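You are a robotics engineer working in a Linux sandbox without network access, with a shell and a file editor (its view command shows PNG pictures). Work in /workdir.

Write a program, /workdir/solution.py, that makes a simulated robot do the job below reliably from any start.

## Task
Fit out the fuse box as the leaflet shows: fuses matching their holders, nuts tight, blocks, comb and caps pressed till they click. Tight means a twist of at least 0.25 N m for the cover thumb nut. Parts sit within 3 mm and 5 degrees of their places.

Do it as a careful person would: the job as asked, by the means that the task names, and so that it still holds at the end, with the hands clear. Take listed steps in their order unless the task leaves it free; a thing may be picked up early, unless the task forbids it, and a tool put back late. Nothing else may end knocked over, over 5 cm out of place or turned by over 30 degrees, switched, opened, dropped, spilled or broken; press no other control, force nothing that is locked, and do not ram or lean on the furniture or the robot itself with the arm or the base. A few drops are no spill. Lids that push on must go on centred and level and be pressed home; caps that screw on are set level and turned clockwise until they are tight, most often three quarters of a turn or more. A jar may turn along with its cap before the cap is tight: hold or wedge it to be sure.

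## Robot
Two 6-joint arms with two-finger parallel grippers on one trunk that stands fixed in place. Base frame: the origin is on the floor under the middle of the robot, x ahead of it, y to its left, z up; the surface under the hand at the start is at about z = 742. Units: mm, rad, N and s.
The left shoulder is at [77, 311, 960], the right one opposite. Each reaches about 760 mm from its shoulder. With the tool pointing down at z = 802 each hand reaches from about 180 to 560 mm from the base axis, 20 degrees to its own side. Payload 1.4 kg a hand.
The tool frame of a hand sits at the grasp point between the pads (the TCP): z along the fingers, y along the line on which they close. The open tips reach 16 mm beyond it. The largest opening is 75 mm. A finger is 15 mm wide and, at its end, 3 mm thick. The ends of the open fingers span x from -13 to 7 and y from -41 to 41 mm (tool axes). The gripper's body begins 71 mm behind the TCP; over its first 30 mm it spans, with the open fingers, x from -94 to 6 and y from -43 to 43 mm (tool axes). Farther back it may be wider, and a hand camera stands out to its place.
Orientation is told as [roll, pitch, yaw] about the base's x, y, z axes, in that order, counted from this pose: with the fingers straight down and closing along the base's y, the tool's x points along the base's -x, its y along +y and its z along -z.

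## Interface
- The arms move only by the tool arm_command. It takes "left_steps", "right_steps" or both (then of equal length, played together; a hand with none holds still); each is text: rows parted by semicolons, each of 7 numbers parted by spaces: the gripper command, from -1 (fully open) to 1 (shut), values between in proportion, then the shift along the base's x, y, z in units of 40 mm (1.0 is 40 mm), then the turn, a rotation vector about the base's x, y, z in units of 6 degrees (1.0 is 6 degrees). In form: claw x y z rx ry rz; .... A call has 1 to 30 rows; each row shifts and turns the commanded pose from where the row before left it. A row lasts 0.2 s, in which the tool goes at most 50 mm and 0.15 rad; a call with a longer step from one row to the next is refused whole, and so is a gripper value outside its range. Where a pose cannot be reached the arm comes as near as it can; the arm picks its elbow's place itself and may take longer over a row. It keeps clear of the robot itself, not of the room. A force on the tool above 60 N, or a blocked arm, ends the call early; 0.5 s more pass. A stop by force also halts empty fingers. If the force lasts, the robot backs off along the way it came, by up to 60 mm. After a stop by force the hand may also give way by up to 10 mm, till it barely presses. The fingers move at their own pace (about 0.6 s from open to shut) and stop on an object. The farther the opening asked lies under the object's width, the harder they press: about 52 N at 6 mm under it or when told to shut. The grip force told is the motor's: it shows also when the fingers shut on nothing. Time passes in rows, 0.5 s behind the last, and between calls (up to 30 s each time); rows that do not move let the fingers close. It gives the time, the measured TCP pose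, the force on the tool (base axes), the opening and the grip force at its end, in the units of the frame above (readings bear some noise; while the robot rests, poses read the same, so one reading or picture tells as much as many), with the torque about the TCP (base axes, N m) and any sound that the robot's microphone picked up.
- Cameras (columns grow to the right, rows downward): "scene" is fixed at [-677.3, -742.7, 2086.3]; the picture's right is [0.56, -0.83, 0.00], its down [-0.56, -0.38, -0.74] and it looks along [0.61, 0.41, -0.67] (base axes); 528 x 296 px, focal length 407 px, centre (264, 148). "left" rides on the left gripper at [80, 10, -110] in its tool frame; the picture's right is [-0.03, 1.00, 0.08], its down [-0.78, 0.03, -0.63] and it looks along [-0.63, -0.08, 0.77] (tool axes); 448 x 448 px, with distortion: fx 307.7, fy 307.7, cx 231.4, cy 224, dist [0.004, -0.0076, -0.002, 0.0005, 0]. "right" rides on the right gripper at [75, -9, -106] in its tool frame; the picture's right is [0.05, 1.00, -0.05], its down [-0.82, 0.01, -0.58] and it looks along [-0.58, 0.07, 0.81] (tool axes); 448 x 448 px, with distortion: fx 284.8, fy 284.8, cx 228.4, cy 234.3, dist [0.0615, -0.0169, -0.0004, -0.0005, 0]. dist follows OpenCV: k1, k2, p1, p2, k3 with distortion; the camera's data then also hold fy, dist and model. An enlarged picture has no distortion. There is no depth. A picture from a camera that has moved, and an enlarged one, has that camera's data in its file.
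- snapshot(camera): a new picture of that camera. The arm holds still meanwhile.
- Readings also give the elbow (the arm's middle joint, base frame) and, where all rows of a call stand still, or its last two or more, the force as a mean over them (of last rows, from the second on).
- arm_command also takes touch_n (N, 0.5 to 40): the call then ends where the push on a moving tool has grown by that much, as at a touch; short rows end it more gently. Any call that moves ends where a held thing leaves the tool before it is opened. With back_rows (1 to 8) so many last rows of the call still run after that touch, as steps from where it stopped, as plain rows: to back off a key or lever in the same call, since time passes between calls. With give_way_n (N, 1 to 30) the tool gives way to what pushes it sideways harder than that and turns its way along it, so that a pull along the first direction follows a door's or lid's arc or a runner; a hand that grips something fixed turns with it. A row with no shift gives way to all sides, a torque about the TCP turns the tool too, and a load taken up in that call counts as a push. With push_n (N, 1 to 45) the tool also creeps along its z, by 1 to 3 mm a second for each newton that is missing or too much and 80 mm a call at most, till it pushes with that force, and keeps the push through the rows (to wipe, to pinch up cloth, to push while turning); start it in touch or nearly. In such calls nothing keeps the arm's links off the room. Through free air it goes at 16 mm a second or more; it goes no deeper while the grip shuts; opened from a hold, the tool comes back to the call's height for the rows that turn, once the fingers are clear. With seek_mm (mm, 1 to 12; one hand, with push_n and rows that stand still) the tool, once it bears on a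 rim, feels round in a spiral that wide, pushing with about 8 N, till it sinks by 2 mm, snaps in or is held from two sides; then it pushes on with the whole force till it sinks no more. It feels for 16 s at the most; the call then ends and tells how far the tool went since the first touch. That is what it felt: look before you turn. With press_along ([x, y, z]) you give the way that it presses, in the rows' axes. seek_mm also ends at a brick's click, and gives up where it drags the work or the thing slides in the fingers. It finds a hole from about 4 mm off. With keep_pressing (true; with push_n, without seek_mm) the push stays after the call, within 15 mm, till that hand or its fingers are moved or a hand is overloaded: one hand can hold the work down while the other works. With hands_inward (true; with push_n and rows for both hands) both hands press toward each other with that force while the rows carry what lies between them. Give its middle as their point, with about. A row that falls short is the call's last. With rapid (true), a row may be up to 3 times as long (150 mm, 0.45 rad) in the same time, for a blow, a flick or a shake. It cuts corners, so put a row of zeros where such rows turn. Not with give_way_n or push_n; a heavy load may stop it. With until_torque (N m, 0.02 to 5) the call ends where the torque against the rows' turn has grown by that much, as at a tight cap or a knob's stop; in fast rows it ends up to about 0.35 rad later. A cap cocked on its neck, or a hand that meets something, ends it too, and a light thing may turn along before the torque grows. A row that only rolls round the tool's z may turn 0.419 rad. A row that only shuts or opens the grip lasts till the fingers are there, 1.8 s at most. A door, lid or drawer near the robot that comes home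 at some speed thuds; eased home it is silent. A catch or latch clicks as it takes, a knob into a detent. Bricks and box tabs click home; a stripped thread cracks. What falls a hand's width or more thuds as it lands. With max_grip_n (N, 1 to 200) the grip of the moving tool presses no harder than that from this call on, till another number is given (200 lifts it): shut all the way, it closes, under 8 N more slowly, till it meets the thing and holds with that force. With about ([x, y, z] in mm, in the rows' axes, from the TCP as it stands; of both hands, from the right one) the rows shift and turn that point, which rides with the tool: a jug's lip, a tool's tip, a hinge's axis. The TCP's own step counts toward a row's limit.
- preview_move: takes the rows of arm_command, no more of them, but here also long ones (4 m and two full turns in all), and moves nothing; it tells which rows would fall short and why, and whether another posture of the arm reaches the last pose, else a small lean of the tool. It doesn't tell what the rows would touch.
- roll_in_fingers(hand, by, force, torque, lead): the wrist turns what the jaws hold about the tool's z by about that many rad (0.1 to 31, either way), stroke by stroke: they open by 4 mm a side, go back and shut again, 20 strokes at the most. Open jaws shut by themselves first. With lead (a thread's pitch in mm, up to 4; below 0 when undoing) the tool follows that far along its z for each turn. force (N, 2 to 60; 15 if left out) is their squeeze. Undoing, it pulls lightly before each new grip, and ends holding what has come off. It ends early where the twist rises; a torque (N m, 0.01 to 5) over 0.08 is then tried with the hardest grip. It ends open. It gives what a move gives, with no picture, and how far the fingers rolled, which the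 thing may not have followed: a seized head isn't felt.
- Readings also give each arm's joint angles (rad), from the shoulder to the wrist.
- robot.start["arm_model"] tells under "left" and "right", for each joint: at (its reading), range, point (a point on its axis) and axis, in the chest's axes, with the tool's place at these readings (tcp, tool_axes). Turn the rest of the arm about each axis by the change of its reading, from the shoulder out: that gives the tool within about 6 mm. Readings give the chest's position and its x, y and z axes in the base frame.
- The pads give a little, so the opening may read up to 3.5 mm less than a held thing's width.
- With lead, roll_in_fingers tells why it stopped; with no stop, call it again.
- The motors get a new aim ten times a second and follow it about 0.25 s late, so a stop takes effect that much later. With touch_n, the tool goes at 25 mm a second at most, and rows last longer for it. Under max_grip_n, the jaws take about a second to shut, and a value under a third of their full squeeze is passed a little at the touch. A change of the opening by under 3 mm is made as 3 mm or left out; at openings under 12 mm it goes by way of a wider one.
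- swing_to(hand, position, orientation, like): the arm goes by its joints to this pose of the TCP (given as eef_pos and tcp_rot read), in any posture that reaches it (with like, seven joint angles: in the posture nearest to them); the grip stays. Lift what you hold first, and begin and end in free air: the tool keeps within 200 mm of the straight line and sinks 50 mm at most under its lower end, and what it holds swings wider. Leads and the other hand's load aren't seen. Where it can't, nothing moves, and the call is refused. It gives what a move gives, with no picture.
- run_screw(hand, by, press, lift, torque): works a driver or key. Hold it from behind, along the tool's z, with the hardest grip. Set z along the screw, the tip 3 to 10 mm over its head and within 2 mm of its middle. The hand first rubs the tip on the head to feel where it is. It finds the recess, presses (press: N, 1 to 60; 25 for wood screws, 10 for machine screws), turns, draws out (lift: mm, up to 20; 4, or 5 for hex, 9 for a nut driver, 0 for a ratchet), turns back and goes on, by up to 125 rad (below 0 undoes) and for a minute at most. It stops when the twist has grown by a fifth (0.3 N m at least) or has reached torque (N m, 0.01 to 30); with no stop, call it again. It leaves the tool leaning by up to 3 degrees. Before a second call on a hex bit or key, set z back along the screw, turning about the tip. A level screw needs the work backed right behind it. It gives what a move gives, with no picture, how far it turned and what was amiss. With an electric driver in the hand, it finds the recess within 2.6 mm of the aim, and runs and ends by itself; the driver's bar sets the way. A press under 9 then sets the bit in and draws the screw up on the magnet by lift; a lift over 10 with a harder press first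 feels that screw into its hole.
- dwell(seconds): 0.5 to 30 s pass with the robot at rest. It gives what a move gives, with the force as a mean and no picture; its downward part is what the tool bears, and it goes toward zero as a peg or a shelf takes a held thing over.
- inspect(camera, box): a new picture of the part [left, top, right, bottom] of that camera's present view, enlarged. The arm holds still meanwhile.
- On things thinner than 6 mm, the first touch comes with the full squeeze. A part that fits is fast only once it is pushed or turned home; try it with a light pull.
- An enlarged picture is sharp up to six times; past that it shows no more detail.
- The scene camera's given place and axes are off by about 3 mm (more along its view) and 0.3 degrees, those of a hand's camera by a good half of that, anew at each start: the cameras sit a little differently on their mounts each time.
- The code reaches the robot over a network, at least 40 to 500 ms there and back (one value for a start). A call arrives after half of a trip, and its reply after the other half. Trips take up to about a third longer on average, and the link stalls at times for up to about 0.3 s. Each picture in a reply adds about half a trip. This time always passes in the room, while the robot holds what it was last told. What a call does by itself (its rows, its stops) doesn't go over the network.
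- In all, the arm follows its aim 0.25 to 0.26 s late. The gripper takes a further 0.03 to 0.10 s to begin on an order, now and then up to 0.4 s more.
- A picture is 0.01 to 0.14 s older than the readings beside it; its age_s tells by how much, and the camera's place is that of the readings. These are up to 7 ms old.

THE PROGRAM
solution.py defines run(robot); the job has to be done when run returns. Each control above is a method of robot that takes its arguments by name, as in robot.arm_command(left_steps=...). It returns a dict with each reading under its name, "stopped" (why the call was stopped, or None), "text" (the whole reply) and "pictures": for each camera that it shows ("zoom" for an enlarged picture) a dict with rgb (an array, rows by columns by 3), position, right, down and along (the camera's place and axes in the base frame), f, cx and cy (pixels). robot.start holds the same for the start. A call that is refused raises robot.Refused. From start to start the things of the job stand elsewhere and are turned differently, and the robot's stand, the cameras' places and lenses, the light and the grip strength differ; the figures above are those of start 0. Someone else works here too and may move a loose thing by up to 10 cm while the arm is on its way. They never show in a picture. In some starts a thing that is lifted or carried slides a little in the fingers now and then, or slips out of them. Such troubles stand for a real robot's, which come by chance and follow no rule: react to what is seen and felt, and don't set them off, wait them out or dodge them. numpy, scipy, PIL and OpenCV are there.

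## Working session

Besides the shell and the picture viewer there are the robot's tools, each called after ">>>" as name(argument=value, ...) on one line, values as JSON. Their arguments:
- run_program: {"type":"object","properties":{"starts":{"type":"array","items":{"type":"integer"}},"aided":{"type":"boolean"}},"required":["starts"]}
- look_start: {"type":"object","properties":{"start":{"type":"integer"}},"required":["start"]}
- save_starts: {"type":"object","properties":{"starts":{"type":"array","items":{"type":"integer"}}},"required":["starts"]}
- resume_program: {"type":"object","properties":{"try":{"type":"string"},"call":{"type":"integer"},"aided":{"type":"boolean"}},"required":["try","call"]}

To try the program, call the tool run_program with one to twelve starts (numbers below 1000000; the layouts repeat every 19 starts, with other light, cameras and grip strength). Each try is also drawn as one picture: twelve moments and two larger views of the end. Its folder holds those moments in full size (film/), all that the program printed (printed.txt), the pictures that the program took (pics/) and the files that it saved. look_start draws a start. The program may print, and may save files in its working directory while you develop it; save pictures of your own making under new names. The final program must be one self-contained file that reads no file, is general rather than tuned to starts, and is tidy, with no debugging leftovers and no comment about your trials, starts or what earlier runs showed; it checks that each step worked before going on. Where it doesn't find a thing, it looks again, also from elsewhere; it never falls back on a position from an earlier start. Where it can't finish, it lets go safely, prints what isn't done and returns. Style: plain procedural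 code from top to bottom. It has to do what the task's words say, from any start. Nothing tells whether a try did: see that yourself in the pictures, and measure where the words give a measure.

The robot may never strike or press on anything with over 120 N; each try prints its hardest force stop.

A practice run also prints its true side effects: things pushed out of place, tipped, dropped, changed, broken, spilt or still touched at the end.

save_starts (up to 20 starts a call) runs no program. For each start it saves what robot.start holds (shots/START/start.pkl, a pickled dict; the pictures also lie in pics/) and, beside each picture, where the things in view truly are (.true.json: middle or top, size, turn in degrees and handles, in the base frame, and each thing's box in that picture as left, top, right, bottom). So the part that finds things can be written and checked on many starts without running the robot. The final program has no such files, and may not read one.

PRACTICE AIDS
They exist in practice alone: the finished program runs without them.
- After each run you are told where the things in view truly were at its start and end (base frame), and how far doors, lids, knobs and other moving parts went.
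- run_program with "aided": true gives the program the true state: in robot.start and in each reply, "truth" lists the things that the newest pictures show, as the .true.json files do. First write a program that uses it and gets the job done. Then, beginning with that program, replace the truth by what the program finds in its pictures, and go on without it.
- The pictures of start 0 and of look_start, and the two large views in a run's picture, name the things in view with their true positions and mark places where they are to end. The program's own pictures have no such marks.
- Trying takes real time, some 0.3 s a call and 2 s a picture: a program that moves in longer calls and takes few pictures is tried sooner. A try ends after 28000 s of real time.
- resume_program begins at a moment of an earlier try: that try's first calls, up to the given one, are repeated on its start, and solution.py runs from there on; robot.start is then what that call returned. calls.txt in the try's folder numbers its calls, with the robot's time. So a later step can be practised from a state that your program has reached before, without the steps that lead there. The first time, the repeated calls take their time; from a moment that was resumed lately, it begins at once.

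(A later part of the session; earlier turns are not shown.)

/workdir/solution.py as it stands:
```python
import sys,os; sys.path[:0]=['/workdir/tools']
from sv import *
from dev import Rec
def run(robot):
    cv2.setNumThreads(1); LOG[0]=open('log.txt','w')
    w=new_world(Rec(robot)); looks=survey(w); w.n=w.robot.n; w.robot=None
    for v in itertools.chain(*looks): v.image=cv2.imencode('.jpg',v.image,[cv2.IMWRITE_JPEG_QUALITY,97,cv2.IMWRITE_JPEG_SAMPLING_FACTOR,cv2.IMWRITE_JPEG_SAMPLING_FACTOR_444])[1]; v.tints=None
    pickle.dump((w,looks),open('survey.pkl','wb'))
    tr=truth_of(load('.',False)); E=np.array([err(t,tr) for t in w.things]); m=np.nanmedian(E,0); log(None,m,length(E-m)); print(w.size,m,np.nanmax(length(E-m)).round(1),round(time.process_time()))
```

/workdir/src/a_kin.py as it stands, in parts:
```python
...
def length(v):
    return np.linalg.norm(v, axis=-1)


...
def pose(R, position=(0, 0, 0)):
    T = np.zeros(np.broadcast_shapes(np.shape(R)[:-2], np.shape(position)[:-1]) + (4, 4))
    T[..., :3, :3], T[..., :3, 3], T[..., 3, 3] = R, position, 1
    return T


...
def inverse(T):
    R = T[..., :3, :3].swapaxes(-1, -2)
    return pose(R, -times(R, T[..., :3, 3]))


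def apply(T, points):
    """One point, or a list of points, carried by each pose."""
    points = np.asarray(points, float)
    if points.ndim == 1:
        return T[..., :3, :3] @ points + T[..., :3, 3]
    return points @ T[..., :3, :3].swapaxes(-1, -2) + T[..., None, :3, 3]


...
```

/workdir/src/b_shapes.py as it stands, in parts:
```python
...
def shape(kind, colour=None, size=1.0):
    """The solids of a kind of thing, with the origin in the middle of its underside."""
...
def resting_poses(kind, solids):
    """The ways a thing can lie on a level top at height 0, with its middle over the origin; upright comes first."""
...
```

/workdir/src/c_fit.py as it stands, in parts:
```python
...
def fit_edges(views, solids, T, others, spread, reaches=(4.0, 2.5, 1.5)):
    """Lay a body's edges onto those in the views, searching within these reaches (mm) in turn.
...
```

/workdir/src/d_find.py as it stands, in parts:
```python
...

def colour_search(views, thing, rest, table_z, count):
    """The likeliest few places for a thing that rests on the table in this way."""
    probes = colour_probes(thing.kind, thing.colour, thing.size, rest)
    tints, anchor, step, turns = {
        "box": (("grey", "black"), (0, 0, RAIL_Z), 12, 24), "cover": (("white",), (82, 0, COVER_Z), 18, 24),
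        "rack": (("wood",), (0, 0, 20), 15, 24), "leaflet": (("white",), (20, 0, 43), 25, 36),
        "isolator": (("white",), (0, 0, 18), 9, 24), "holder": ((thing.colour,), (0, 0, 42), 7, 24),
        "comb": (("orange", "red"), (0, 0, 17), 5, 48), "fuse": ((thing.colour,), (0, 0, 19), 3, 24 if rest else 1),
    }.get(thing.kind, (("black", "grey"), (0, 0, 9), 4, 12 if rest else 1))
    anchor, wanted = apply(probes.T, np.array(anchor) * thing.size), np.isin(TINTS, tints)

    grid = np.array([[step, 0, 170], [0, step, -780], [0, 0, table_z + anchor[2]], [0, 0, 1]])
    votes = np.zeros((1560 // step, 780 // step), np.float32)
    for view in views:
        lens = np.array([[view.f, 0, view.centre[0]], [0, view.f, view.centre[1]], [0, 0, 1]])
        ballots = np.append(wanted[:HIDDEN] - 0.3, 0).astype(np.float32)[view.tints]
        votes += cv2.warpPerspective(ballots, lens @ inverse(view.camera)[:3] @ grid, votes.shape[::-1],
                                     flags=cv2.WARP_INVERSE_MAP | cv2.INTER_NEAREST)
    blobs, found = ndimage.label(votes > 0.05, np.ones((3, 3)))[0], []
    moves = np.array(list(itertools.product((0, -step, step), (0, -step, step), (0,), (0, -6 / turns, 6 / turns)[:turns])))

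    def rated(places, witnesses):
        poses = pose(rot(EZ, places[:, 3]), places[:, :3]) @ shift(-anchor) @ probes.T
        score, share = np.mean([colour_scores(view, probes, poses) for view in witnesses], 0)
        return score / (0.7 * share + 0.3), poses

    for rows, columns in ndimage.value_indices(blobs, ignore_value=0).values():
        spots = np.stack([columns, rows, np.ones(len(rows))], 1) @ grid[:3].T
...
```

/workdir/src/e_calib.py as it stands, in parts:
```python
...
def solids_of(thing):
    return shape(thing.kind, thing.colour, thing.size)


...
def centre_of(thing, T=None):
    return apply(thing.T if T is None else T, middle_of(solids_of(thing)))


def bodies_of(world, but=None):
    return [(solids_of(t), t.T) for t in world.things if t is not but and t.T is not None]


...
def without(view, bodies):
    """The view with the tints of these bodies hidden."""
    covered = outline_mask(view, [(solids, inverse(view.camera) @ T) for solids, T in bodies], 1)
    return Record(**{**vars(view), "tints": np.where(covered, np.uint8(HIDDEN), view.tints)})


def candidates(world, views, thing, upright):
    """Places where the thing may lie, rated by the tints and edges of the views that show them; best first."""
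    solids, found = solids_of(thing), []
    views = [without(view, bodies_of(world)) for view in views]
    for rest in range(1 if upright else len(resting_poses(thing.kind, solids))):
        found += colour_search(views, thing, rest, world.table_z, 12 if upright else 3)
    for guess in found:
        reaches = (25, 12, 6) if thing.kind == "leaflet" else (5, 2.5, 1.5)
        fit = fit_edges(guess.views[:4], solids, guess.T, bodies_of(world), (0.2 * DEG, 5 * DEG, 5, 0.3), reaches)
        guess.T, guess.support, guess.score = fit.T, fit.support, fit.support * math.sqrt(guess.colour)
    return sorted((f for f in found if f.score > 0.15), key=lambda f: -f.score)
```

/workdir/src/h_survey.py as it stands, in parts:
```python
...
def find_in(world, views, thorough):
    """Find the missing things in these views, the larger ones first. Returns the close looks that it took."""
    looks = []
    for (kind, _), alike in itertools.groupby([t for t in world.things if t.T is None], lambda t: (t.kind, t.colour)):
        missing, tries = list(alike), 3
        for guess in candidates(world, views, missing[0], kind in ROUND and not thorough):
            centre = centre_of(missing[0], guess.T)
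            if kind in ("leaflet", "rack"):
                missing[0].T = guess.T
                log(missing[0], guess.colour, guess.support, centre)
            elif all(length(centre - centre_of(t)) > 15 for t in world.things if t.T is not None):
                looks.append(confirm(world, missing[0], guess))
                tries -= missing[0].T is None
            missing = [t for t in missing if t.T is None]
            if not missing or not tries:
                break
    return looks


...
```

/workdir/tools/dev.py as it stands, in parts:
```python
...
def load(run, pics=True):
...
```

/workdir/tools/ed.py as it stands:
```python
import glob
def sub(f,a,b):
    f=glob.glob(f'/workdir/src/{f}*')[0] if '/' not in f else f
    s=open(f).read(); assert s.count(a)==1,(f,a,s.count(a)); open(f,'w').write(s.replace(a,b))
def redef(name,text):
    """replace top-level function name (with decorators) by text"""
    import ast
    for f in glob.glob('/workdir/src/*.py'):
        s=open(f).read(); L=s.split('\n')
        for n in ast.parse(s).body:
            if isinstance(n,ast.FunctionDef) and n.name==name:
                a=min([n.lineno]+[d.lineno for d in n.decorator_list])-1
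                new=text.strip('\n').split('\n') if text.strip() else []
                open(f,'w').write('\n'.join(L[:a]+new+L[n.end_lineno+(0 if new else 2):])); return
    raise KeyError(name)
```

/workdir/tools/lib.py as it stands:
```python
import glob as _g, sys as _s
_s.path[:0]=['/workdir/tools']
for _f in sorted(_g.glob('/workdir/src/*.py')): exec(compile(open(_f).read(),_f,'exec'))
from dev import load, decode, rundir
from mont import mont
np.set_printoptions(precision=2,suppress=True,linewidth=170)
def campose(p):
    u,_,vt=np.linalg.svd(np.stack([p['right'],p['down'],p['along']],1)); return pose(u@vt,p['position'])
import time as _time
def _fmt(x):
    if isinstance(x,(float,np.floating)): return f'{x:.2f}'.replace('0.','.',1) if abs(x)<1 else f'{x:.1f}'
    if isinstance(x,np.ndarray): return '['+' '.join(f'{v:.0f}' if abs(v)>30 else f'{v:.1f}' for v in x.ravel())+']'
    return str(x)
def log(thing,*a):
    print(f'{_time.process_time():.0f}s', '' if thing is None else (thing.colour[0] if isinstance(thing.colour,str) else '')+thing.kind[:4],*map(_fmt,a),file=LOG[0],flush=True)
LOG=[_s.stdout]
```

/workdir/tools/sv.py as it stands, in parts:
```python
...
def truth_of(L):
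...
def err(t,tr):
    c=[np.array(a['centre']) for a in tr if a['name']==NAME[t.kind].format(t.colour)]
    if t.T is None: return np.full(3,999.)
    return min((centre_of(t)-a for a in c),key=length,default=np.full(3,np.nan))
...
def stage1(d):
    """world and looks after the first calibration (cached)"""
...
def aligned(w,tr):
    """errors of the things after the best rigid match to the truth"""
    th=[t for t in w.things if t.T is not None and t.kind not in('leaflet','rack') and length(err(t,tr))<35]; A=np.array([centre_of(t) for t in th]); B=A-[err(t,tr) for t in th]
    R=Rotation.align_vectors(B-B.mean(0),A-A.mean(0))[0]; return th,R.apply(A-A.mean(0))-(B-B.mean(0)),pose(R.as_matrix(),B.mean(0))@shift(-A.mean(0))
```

View /tmp/m.png

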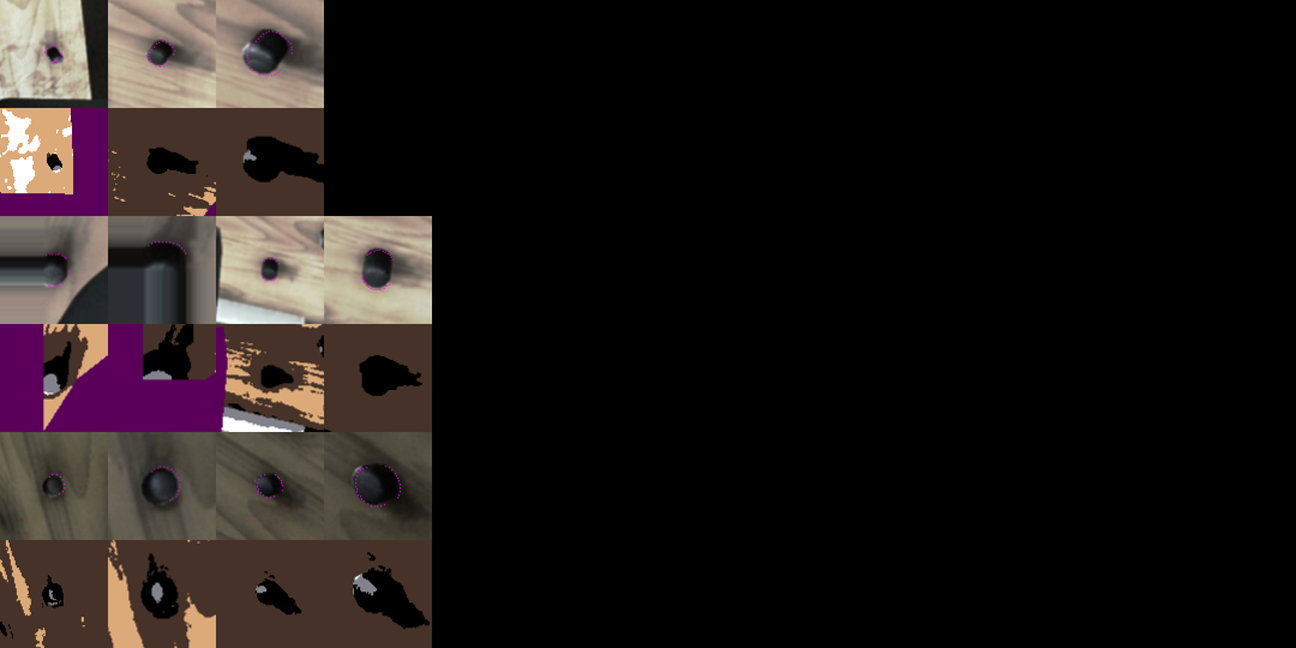

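```bash
cd /workdir && python3 - <<'E'
import sys; sys.path[:0]=['/workdir/tools']
from ed import *
sub('d_','''    anchor, wanted = apply(probes.T, np.array(anchor) * thing.size), np.isin(TINTS, tints)

    grid = np.array([[step, 0, 170], [0, step, -780], [0, 0, table_z + anchor[2]], [0, 0, 1]])
    votes = np.zeros((1560 // step, 780 // step), np.float32)
    for view in views:
        lens = np.array([[view.f, 0, view.centre[0]], [0, view.f, view.centre[1]], [0, 0, 1]])
        ballots = np.append(wanted[:HIDDEN] - 0.3, 0).astype(np.float32)[view.tints]
        votes += cv2.warpPerspective(ballots, lens @ inverse(view.camera)[:3] @ grid, votes.shape[::-1],
                                     flags=cv2.WARP_INVERSE_MAP | cv2.INTER_NEAREST)
    blobs, found = ndimage.label(votes > 0.05, np.ones((3, 3)))[0], []
''','''    anchor = apply(probes.T, np.array(anchor) * thing.size)
    shares, grid = tint_plan(views, tints, table_z + anchor[2], step)
    blobs, found = ndimage.label(shares > 0.3, np.ones((3, 3)))[0], []
''')
sub('d_','''def colour_search(''','''def tint_plan(views, tints, height, step):
    """A plan of the table at this height: the share of views that see these tints in each cell; and the cells' places."""
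    grid = np.array([[step, 0, 170], [0, step, -780], [0, 0, height], [0, 0, 1]])
    ballots = np.stack([np.isin(TINTS, tints), np.array(TINTS) != "hidden"], 1).astype(np.uint8)
    votes = np.zeros((1560 // step, 780 // step, 2))
    for view in views:
        lens = np.array([[view.f, 0, view.centre[0]], [0, view.f, view.centre[1]], [0, 0, 1]])
        votes += ballots[cv2.warpPerspective(view.tints, lens @ inverse(view.camera)[:3] @ grid, votes.shape[1::-1],
                                             flags=cv2.WARP_INVERSE_MAP | cv2.INTER_NEAREST, borderValue=HIDDEN)]
    return votes[..., 0] / np.maximum(votes[..., 1], 1), grid


def leaflet_search(views, table_z):
    """The leaflet leans back from a line on the table, with white behind that line and none before or beside it."""
    shares, grid = tint_plan(views, ("white", "grey"), table_z, 5)
    probes = np.array([(x, y, np.sign(x)) for x in (-30, -8, 8, 30) for y in range(-180, 181, 20)]
                      + [(x, y, -1) for x in (5, 10, 15) for y in (-260, -235, 235, 260)])
    places = np.array(list(itertools.product(range(620, 920, 8), range(-400, 401, 16), [table_z], range(-45, 46, 3))))
    poses = pose(rot(EZ, places[:, 3] * DEG), places[:, :3])
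    cells = ((apply(poses, probes)[..., :2] - grid[:2, 2]) / 5 + 0.5).astype(int).clip(0, np.array(shares.shape[::-1]) - 1)
    scores = shares[cells[..., 1], cells[..., 0]] @ probes[:, 2] / (probes[:, 2] > 0).sum()
    return poses[scores.argmax()], scores.max()


def colour_search(''')
sub('d_','''(0, 0, 20), 15, 24), "leaflet": (("white",), (20, 0, 43), 25, 36),''','''(0, 0, 20), 15, 24),''')
redef('candidates','''
def candidates(world, views, thing, upright):
    """Places where the thing may lie, rated by the tints and edges of the views that show them; best first."""
    solids, found, large = solids_of(thing), [], thing.kind in ("box", "cover", "rack")
    views = [without(view, bodies_of(world)) for view in views[::3 if large else 1]]
    for rest in range(1 if upright else len(resting_poses(thing.kind, solids))):
        found += colour_search(views, thing, rest, world.table_z, 5 + len(views) // 2 if upright else 5)
    for guess in found:
        reaches = (16, 10, 5, 2.5) if large else (7, 4, 2)
        fit = fit_edges(guess.views[:4], solids, guess.T, bodies_of(world), (0.2 * DEG, 8 * DEG, 10, 0.3), reaches)
        guess.T, guess.support, guess.score = fit.T, fit.support, fit.support * math.sqrt(guess.colour)
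    return sorted((f for f in found if f.score > 0.15), key=lambda f: -f.score)
''')
E
cat > tools/t_find.py <<'E'
import sys; sys.path[:0]=['/workdir/tools']
from sv import *
for d in sys.argv[1:]:
    w,V=stage1(d); tr=truth_of(load(d,False)); X=aligned(w,tr)[2]; out=[]; t0=time.process_time()
    for t in w.things[1:]: t.T=None
    def e(t,T): return length(err(Record(**{**vars(t),'T':X@T}),tr))
    t=[t for t in w.things if t.kind=='leaflet'][0]; T,sc=leaflet_search([without(v,bodies_of(w)) for v in V[::3]],w.table_z); f=fit_edges(V[::3],solids_of(t),T,bodies_of(w),(.1*DEG,3*DEG,10,.3),(10,5)); t.T=f.T
    out.append(f'leaf {sc:.2f} {f.support:.2f} {length(f.T[:3,3]-T[:3,3]):.0f} {e(t,t.T):.0f}')
    for _,al in itertools.groupby([t for t in w.things if t.T is None],lambda t:(t.kind,t.colour)):
        al=list(al); t=al[0]; f=[]
        for g in candidates(w,V,t,t.kind in ROUND):
            if all(length(centre_of(t,g.T)-centre_of(t,h.T))>15 for h in f): f.append(g)
        if len(f)<len(al) or any(g.support<.55 or e(t,g.T)>4 for g in f[:len(al)]): out.append(t.kind[:3]+' '+' '.join(f'{g.rest}:{g.colour*100:.0f}/{g.support*100:.0f}/{e(t,g.T):.0f}' for g in f[:len(al)+(len(al)>1)*2]))
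        for a,g in zip(al,[g for g in f if not e(t,g.T)>12 or t.kind!='cap']): a.T=g.T
    print(d[-3:],round(time.process_time()-t0),'; '.join(out),flush=True)
E
(python3 tools/t_find.py runs/020_start19[0-4] > /tmp/a.txt 2>&1 &  python3 tools/t_find.py runs/020_start19[5-9] > /tmp/b.txt 2>&1; wait; cat /tmp/a.txt /tmp/b.txt)
```

```text
/workdir/tools/sv.py:67: RuntimeWarning: Mean of empty slice.
  R=Rotation.align_vectors(B-B.mean(0),A-A.mean(0))[0]; return th,R.apply(A-A.mean(0))-(B-B.mean(0)),pose(R.as_matrix(),B.mean(0))@shift(-A.mean(0))
numpy/_core/_methods.py:144: RuntimeWarning: invalid value encountered in scalar divide
  ret = ret.dtype.type(ret / rcount)
Traceback (most recent call last):
  File "/workdir/tools/t_find.py", line 4, in <module>
    w,V=stage1(d); tr=truth_of(load(d,False)); X=aligned(w,tr)[2]; out=[]; t0=time.process_time()
                                                 ~~~~~~~^^^^^^
  File "/workdir/tools/sv.py", line 67, in aligned
    R=Rotation.align_vectors(B-B.mean(0),A-A.mean(0))[0]; return th,R.apply(A-A.mean(0))-(B-B.mean(0)),pose(R.as_matrix(),B.mean(0))@shift(-A.mean(0))
      ~~~~~~~~~~~~~~~~~~~~~~^^^^^^^^^^^^^^^^^^^^^^^^^
  File "scipy/spatial/transform/_rotation.pyx", line 3510, in scipy.spatial.transform._rotation.Rotation.align_vectors
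ValueError: Expected input `a` to have shape (3,) or (N, 3), got (0,)
/workdir/tools/sv.py:67: RuntimeWarning: Mean of empty slice.
  R=Rotation.align_vectors(B-B.mean(0),A-A.mean(0))[0]; return th,R.apply(A-A.mean(0))-(B-B.mean(0)),pose(R.as_matrix(),B.mean(0))@shift(-A.mean(0))
numpy/_core/_methods.py:144: RuntimeWarning: invalid value encountered in scalar divide
  ret = ret.dtype.type(ret / rcount)
Traceback (most recent call last):
  File "/workdir/tools/t_find.py", line 4, in <module>
    w,V=stage1(d); tr=truth_of(load(d,False)); X=aligned(w,tr)[2]; out=[]; t0=time.process_time()
                                                 ~~~~~~~^^^^^^
  File "/workdir/tools/sv.py", line 67, in aligned
    R=Rotation.align_vectors(B-B.mean(0),A-A.mean(0))[0]; return th,R.apply(A-A.mean(0))-(B-B.mean(0)),pose(R.as_matrix(),B.mean(0))@shift(-A.mean(0))
      ~~~~~~~~~~~~~~~~~~~~~~^^^^^^^^^^^^^^^^^^^^^^^^^
  File "scipy/spatial/transform/_rotation.pyx", line 3510, in scipy.spatial.transform._rotation.Rotation.align_vectors
ValueError: Expected input `a` to have shape (3,) or (N, 3), got (0,)
```

```bash
cd /workdir && wc -l src/*.py tools/*.py solution.py
```

```text
  174 src/a_kin.py
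  149 src/b_shapes.py
  170 src/c_fit.py
  163 src/d_find.py
  151 src/e_calib.py
  121 src/f_move.py
  172 src/g_room.py
  152 src/h_survey.py
  101 tools/ba.py
   50 tools/dev.py
   15 tools/ed.py
   67 tools/ex.py
   39 tools/kin1.py
   16 tools/lib.py
   15 tools/mont.py
   49 tools/pshapes.py
   52 tools/survey0.py
   67 tools/sv.py
   13 tools/t_cal.py
   15 tools/t_find.py
    9 solution.py
 1760 total
```

```bash
cd /workdir && cat src/a_kin.py src/b_shapes.py
```

```text
import functools
import itertools
import math
from types import SimpleNamespace as Record

import cv2
import numpy as np
from scipy import ndimage
from scipy.spatial import ConvexHull, cKDTree
from scipy.spatial.transform import Rotation

# ---------------------------------------------------------------------------
# Rigid motions: 4 x 4 matrices in mm and rad, singly or in arrays
# ---------------------------------------------------------------------------
DEG = math.pi / 180
EX, EY, EZ = np.eye(3)
HANDS = ("left", "right")


def length(v):
    return np.linalg.norm(v, axis=-1)


def unit(v):
    return np.asarray(v) / np.maximum(length(v), 1e-12)[..., None]


def rot(axis, angle=1.0):
    vectors = np.asarray(angle, float)[..., None] * axis
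    return Rotation.from_rotvec(vectors.reshape(-1, 3)).as_matrix().reshape(vectors.shape + (3,))


def rotvec(R):
    return Rotation.from_matrix(R.reshape(-1, 3, 3)).as_rotvec().reshape(R.shape[:-1])


def pose(R, position=(0, 0, 0)):
    T = np.zeros(np.broadcast_shapes(np.shape(R)[:-2], np.shape(position)[:-1]) + (4, 4))
    T[..., :3, :3], T[..., :3, 3], T[..., 3, 3] = R, position, 1
    return T


def shift(vector):
    return pose(np.eye(3), vector)


def spin(axis, angle):
    return pose(rot(axis, angle))


def times(R, v):
    return (R @ np.asarray(v, float)[..., None])[..., 0]


def inverse(T):
    R = T[..., :3, :3].swapaxes(-1, -2)
    return pose(R, -times(R, T[..., :3, 3]))


def apply(T, points):
    """One point, or a list of points, carried by each pose."""
    points = np.asarray(points, float)
    if points.ndim == 1:
        return T[..., :3, :3] @ points + T[..., :3, 3]
    return points @ T[..., :3, :3].swapaxes(-1, -2) + T[..., None, :3, 3]


def nudged(T, step):
    return T @ pose(rot(step[..., :3]), step[..., 3:])


def difference(A, B):
    """The turn and the shift that lead from pose A to pose B, in A's frame."""
    D = inverse(A) @ B
    return np.concatenate([rotvec(D[..., :3, :3]), D[..., :3, 3]], -1)


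# ---------------------------------------------------------------------------
# Arm kinematics. Joints: azimuth, shoulder, elbow, wrist pitch, wrist yaw, roll
# ---------------------------------------------------------------------------
SIDE = {"left": 1.0, "right": -1.0}
TOOL_DOWN = np.diag([-1.0, 1.0, -1.0])
SHOULDER_OUT, UPPER_ARM, FOREARM, ELBOW_BEND, WRIST_LINK = 20.0, 264.0, 252.2, 0.2402, 73.9
WRIST_IN_TOOL = np.array([-44.0, 0.0, -166.4])
JOINT_LOW = np.array([-2.5, -1.535, 0.24, -1.535, -1.535, -2.059])
JOINT_HIGH = np.array([2.5, 2.059, 3.054, 1.535, 1.535, 2.059])
JOINT_USUAL = np.array([0.0, 0.5, 1.4, 1.0, 0.0, 0.0])
JOINT_STIFFNESS = np.array([80.0, 80.0, 80.0, 10.0, 10.0, 10.0])

# How far the true arm may differ from its readings: the joints' offsets, gains, give under weight and play,
# the links' lengths, the seat of the arm on the trunk and that of the camera on the hand.
ERROR_SPREAD = np.concatenate([
    np.array([0.5, 0.5, 0.5, 2.5, 2.5, 2.5]) * DEG, np.full(6, 0.4 * DEG),
    np.array([0.01, 0.05, 0.05, 0.5, 0.5, 0.5]) * DEG, np.full(6, 0.1 * DEG), np.full(3, 0.7),
    np.repeat([1.0 * DEG, 6.0], 3), np.repeat([0.2 * DEG, 1.8], 3)])


def arm_base(hand):
    return np.array([60.0, 300.0 * SIDE[hand], 960.1])


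def read_joints(reply, hand):
    q, s = reply[hand + "_joint angles"], SIDE[hand]
    return np.array([-s * q[0], q[1], q[3], q[4], s * (q[5] - math.pi / 2), s * q[6]])


def read_pose(reply, hand):
    turn = Rotation.from_euler("xyz", reply[hand + "_tcp_rot"]).as_matrix()
    return pose(turn @ TOOL_DOWN, reply[hand + "_eef_pos"])


def arm_chain(hand, q):
    """The tool's pose, and a point and the axis of each joint."""
    heading = rot(EZ, q[..., 0])
    out, across = heading[..., 0], heading[..., 1]
    points = [arm_base(hand) + 0 * out, arm_base(hand) + SHOULDER_OUT * out]
    pitch = np.cumsum(q[..., 1:4], -1) - (0, ELBOW_BEND, 0)
    for k, link in enumerate((UPPER_ARM, FOREARM, WRIST_LINK)):
        points.append(points[-1] + link * (np.sin(pitch[..., k, None]) * out + np.cos(pitch[..., k, None]) * EZ))
    wrist = heading @ rot(EY, pitch[..., 2] - math.pi)
    R = wrist @ rot(EX, q[..., 4]) @ rot(EZ, q[..., 5]) @ TOOL_DOWN
    axes = np.stack([heading[..., 2], across, across, across, wrist[..., 0], -R[..., 2]], -2)
    return pose(R, points[-1] - R @ WRIST_IN_TOOL), np.stack(points + points[-1:], -2), axes


def arm_joints(hand, T):
    """The joints for a tool pose, and the room left to their limits (rad; below 0: out of reach)."""
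    R, p = T[..., :3, :3], T[..., :3, 3]
    wrist = p + R @ WRIST_IN_TOOL - arm_base(hand)
    azimuth = np.arctan2(wrist[..., 1], wrist[..., 0])
    c, s = np.cos(azimuth), np.sin(azimuth)
    z_out = R[..., 0, 2] * c + R[..., 1, 2] * s
    yaw = np.arcsin(np.clip(R[..., 1, 2] * c - R[..., 0, 2] * s, -1, 1))
    pitch = np.arctan2(z_out, R[..., 2, 2]) % (2 * math.pi)
    r = np.hypot(wrist[..., 0], wrist[..., 1]) - SHOULDER_OUT - WRIST_LINK * np.sin(pitch)
    h = wrist[..., 2] - WRIST_LINK * np.cos(pitch)
    cosine = (r * r + h * h - UPPER_ARM ** 2 - FOREARM ** 2) / (2 * UPPER_ARM * FOREARM)
    bend = np.arccos(np.clip(cosine, -1, 1))
    lift = np.arctan2(r, h) - np.arctan2(FOREARM * np.sin(bend), UPPER_ARM + FOREARM * np.cos(bend))
    hinge = np.stack([-np.cos(pitch) * c, -np.cos(pitch) * s, np.sin(pitch)], -1)
    roll = np.arctan2(-(R[..., :, 1] * hinge).sum(-1), -(R[..., :, 0] * hinge).sum(-1))
    elbow = bend + ELBOW_BEND
    q = np.stack([azimuth, lift, elbow, pitch - lift - elbow, yaw, roll], -1)
    room = np.minimum(q - JOINT_LOW, JOINT_HIGH - q)
    room[..., 2] = np.where(cosine > 1, 1 - cosine, np.minimum(room[..., 2], 2 * (1 - cosine)))
    return q, room.min(-1)


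def weight_torques(hand, q):
    """Roughly what the arm's own weight puts on each joint (N m)."""
    T, points, axes = arm_chain(hand, q)
    centres = np.stack([points[..., 1:3, :].mean(-2), points[..., 2:4, :].mean(-2),
                        points[..., 4, :] + 50 * axes[..., 4, :], apply(T, (-44, 0, -160)), apply(T, (-40, 0, -90))], -2)
    borne = np.triu(np.ones((6, 6)))[:, 1:] * (1.3, 1.0, 0.46, 0.35, 0.7)
    levers = borne @ centres - borne.sum(1)[:, None] * points
    return 9.81e-3 * (np.cross(levers, -EZ) * axes).sum(-1)


def true_tool(hand, errors, q):
    """Where the tool truly is when the joints read q."""
    offset, gain, give, play, stretch, seat = np.split(errors[..., :-6], [6, 12, 18, 24, 27], -1)
    torques = weight_torques(hand, q)
    T, points, _ = arm_chain(hand, q + offset + gain * (q - JOINT_USUAL) + give * torques + play * np.tanh(torques / 0.03))
    T[..., :3, 3] += (stretch[..., None] * unit(np.diff(points[..., 1:5, :], axis=-2))).sum(-2) - arm_base(hand)
    return nudged(shift(arm_base(hand)), seat) @ T


def joints_for(arm, T):
    """The joint readings at which the tool truly has the pose T, and the room left to their limits."""
    aim = T
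    for _ in range(3):
        q = arm_joints(arm.hand, aim)[0]
        aim = T @ inverse(true_tool(arm.hand, arm.errors, q)) @ arm_chain(arm.hand, q)[0]
    return arm_joints(arm.hand, aim)


# ---------------------------------------------------------------------------
# Shapes: each kind of thing is a list of convex solids, in mm at size 1
# ---------------------------------------------------------------------------
PAINT = {
    "white": (225, 225, 220), "grey": (95, 100, 110), "black": (35, 35, 38), "steel": (170, 170, 175),
    "blue": (35, 75, 180), "red": (195, 35, 40), "green": (45, 140, 60), "yellow": (235, 195, 45),
    "orange": (215, 85, 35), "copper": (215, 130, 75), "board": (185, 135, 100), "pine": (240, 205, 160),
    "table": (100, 85, 75), "paper": (220, 220, 220), "gloss": (75, 78, 85),
}


def solid(corners, paint, trust=1.0):
    """A convex solid: its planes, and its edges with the two planes that meet in each."""
    corners = np.asarray(corners, float)
    hull = ConvexHull(corners)
    first, plane_of = np.unique(hull.equations.round(4) + 0.0, axis=0, return_index=True, return_inverse=True)[1:]
    planes, edges = hull.equations[first], []
    for i, neighbours in enumerate(hull.neighbors):
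        for j in neighbours:
            if plane_of[i] < plane_of[j]:
                ends = corners[np.intersect1d(hull.simplices[i], hull.simplices[j])]
                edges.append([ends[0], ends[1], planes[plane_of[i], :3], planes[plane_of[j], :3]])
    middle = (corners.min(0) + corners.max(0)) / 2
    return Record(corners=corners, planes=planes, edges=np.array(edges), paint=paint, trust=trust,
                  middle=middle, radius=np.linalg.norm(corners - middle, axis=1).max())


def cuboid(x, y, z, paint, trust=1.0, bevel=0.0):
    """A box. A range given as one number runs from its negative to it."""
    spans = np.array([(-v, v) if np.isscalar(v) else sorted(v) for v in (x, y, z)], float)
    insets = [bevel * (1 - axis) for axis in np.eye(3)] if bevel else [np.zeros(3)]
    corners = [c for inset in insets for c in itertools.product(*(spans + np.outer(inset, (1, -1))))]
    return solid(corners, paint, trust)


def turned(x, y, profile, paint, trust=1.0, sides=15):
    """A solid of revolution about z through (x, y), from its (radius, height) pairs."""
    angles = np.arange(sides) * 2 * math.pi / sides
    swell = 1 + (math.pi / sides) ** 2 / 4
    return solid([(x + swell * r * math.cos(a), y + swell * r * math.sin(a), z) for r, z in profile for a in angles],
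                 paint, trust)


def rod(x, y, radius, z, paint, trust=1.0, sides=11):
    return turned(x, y, [(radius, z[0]), (radius, z[1])], paint, trust, sides)


def mark(x, y, z, paint, trust=1.0):
    return cuboid(x, y, (z - 0.1, z + 0.05), paint, trust)


COLOURS = ("blue", "red", "green", "yellow")
BLOCKS, ROUND = ("isolator", "holder"), ("fuse", "cap", "nut")
SHOULDER_Z, NOSE_Z, NOSE_Y, TERMINAL_Y = 29.8, 54.0, 22.0, 37.0
FLOOR_Z, RAIL_Z, RIM_Z, STUD_X, STUD_Z = 22.8, 30.0, 44.4, 85.0, 89.3
COVER_Z = 30.75
SLOT_EDGES = np.array([-62.5, -26.1, -4.0, 18.1, 40.2, 62.3])
COMB_PINS = (-48.0, -19.2, 2.9, 24.9, 47.0)


def block_shape(half, paint, top):
    return [cuboid(half, 45, (5.8, SHOULDER_Z), "white"), cuboid(half, NOSE_Y, (SHOULDER_Z, top), paint),
            cuboid(half, (18.2, 45), (0, 5.8), "white", 0.3, 1.1), cuboid(half, (-18.2, -45), (0, 5.8), "white", 0.3, 1.1)]


def box_shape(strips):
    solids = [cuboid(125, 90, (0, 19.6), "board", 0.2, 1.5), cuboid(102, 62, (19.6, FLOOR_Z), "white", 0.5),
              cuboid(68, 17.4, (FLOOR_Z, RAIL_Z), "grey")]
    solids += [mark((x - 6, x + 6), 2.5, RAIL_Z, "black") for x in range(-50, 51, 20)]
    for s in (-1, 1):
        solids += [cuboid((99 * s, 102 * s), 62, (FLOOR_Z, RIM_Z), "white"),
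                   cuboid(99, (59 * s, 62 * s), (FLOOR_Z, RIM_Z), "white"),
                   cuboid((62.6 * s, 68.7 * s), 17.1, (29, 41.8), "grey", 0.5, 1),
                   rod(STUD_X * s, 0, 6, (FLOOR_Z, 72), "white", 0.5), rod(STUD_X * s, 0, 2.4, (72, STUD_Z), "steel", 0.5)]
        solids += [mark((a + 0.8, b - 0.8), (47.7 * s, 56.4 * s), FLOOR_Z, paint)
                   for a, b, paint in zip(SLOT_EDGES, SLOT_EDGES[1:], strips)]
    return solids


def cover_shape():
    plate = (COVER_Z - 3, COVER_Z)
    solids = [cuboid(36.8, (-53.3, -38.4), (COVER_Z - 1, 45.4), "grey", 0.5, 1), mark(35, (-51.9, -39.7), 45.4, "white", 0.5)]
    for s in (-1, 1):
        solids += [cuboid(102, (22.9 * s, 62 * s), plate, "white"), cuboid((62.85 * s, 102 * s), 22.9, plate, "white"),
                   cuboid((99 * s, 102 * s), 62, (0, plate[0]), "white", 0.5),
                   cuboid(99, (59 * s, 62 * s), (0, plate[0]), "white", 0.5),
                   mark((STUD_X * s - 3.25, STUD_X * s + 3.25), 3.25, COVER_Z, "black")]
    return solids


@functools.lru_cache(None)
def shape(kind, colour=None, size=1.0):
    """The solids of a kind of thing, with the origin in the middle of its underside."""
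    if kind == "leaflet":
        return [solid([(x, y, z) for x, z in ((0, 0), (126, 270), (170, 0)) for y in (-215, 215)], "paper")]
    if size != 1:
        return [solid(s.corners * size, s.paint, s.trust) for s in shape(kind, colour)]
    if kind == "box":
        return box_shape(("grey",) + colour if colour else ())
    if kind == "cover":
        return cover_shape()
    if kind == "rack":
        return [cuboid(100, 45, (0, 20), "pine")]
    if kind == "isolator":
        return block_shape(17.8, "grey", 53.5) + [cuboid(13, 4.2, (52.5, 63), "black", 0.1, 1)]
    if kind == "holder":
        return block_shape(10.8, colour, NOSE_Z) + [rod(0, 0, 5.65, (NOSE_Z - 0.1, NOSE_Z + 0.05), "black")]
    if kind == "comb":
        return ([cuboid(54.5, 5, (8.6, 14.5), "orange"), cuboid(12, 4.8, (13.5, 26), "orange", 1, 1)]
                + [turned(x, 0, [(1.2, 0), (2, 3), (2, 8.6)], "copper", 0.5, 7) for x in COMB_PINS])
    if kind == "fuse":
        return [rod(0, 0, 5, (0, 9), "table", 0), rod(0, 0, 4.8, (9, 29), colour, 1, 15),
                rod(0, 0, 5, (29, 37.2), "table", 0, 15), turned(0, 0, [(5, 37.2), (4.2, 38)], "steel")]
    if kind == "cap":
        return [turned(0, 0, [(9.4, 0), (9.4, 17.6), (8, 20), (1, 21)], "black")]
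    return [turned(0, 0, [(11.9, 3.6), (12.3, 4), (12.3, 13.6), (11.9, 14)], "black", 0.7),
            rod(0, 0, 11.8, (6, 14.05), "gloss", 0.7, 15), rod(0, 0, 6.9, (0, 3.6), "black", 0.3),
            rod(0, 0, 2.8, (-0.05, 14.1), "black", 2)]


def corners_of(solids):
    return np.concatenate([s.corners for s in solids])


def middle_of(solids):
    corners = corners_of(solids)
    return (corners.min(0) + corners.max(0)) / 2


def resting_poses(kind, solids):
    """The ways a thing can lie on a level top at height 0, with its middle over the origin; upright comes first."""
    turns = {"holder": [(EY, 90), (EY, 180), (EX, 90)], "isolator": [(EY, 90), (EX, 90)], "fuse": [(EY, 90)],
             "cap": [(EY, 90), (EY, 180)], "nut": [(EY, 90), (EY, 180)],
             "comb": [(EX, 90), (EX, -90), (EX, 180)]}.get(kind, [])
    poses = [spin(axis, angle * DEG) @ shift(-middle_of(solids)) for axis, angle in [(EZ, 0)] * (kind != "comb") + turns]
    return [shift(-apply(T, corners_of(solids))[:, 2].min() * EZ) @ T for T in poses]


@functools.lru_cache(None)
def gripper_shape(gap):
    """What the gripper hides from its own camera, with a margin."""
    solids = [cuboid((-94, 8), 65, (-100, -60), "black", 0)]
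    for s in (-1, 1):
        cuts = [[(x, s * (gap / 2 + y), z) for x in (back, 9) for y in (-2, thick)]
                for z, back, thick in ((19, -8, 5), (-12, -37, 11), (-45, -80, 25), (-70, -92, 25))]
        solids += [solid(cuts[0] + cuts[1], "black", 0), solid(cuts[1] + cuts[2] + cuts[3], "black", 0)]
    return solids
```

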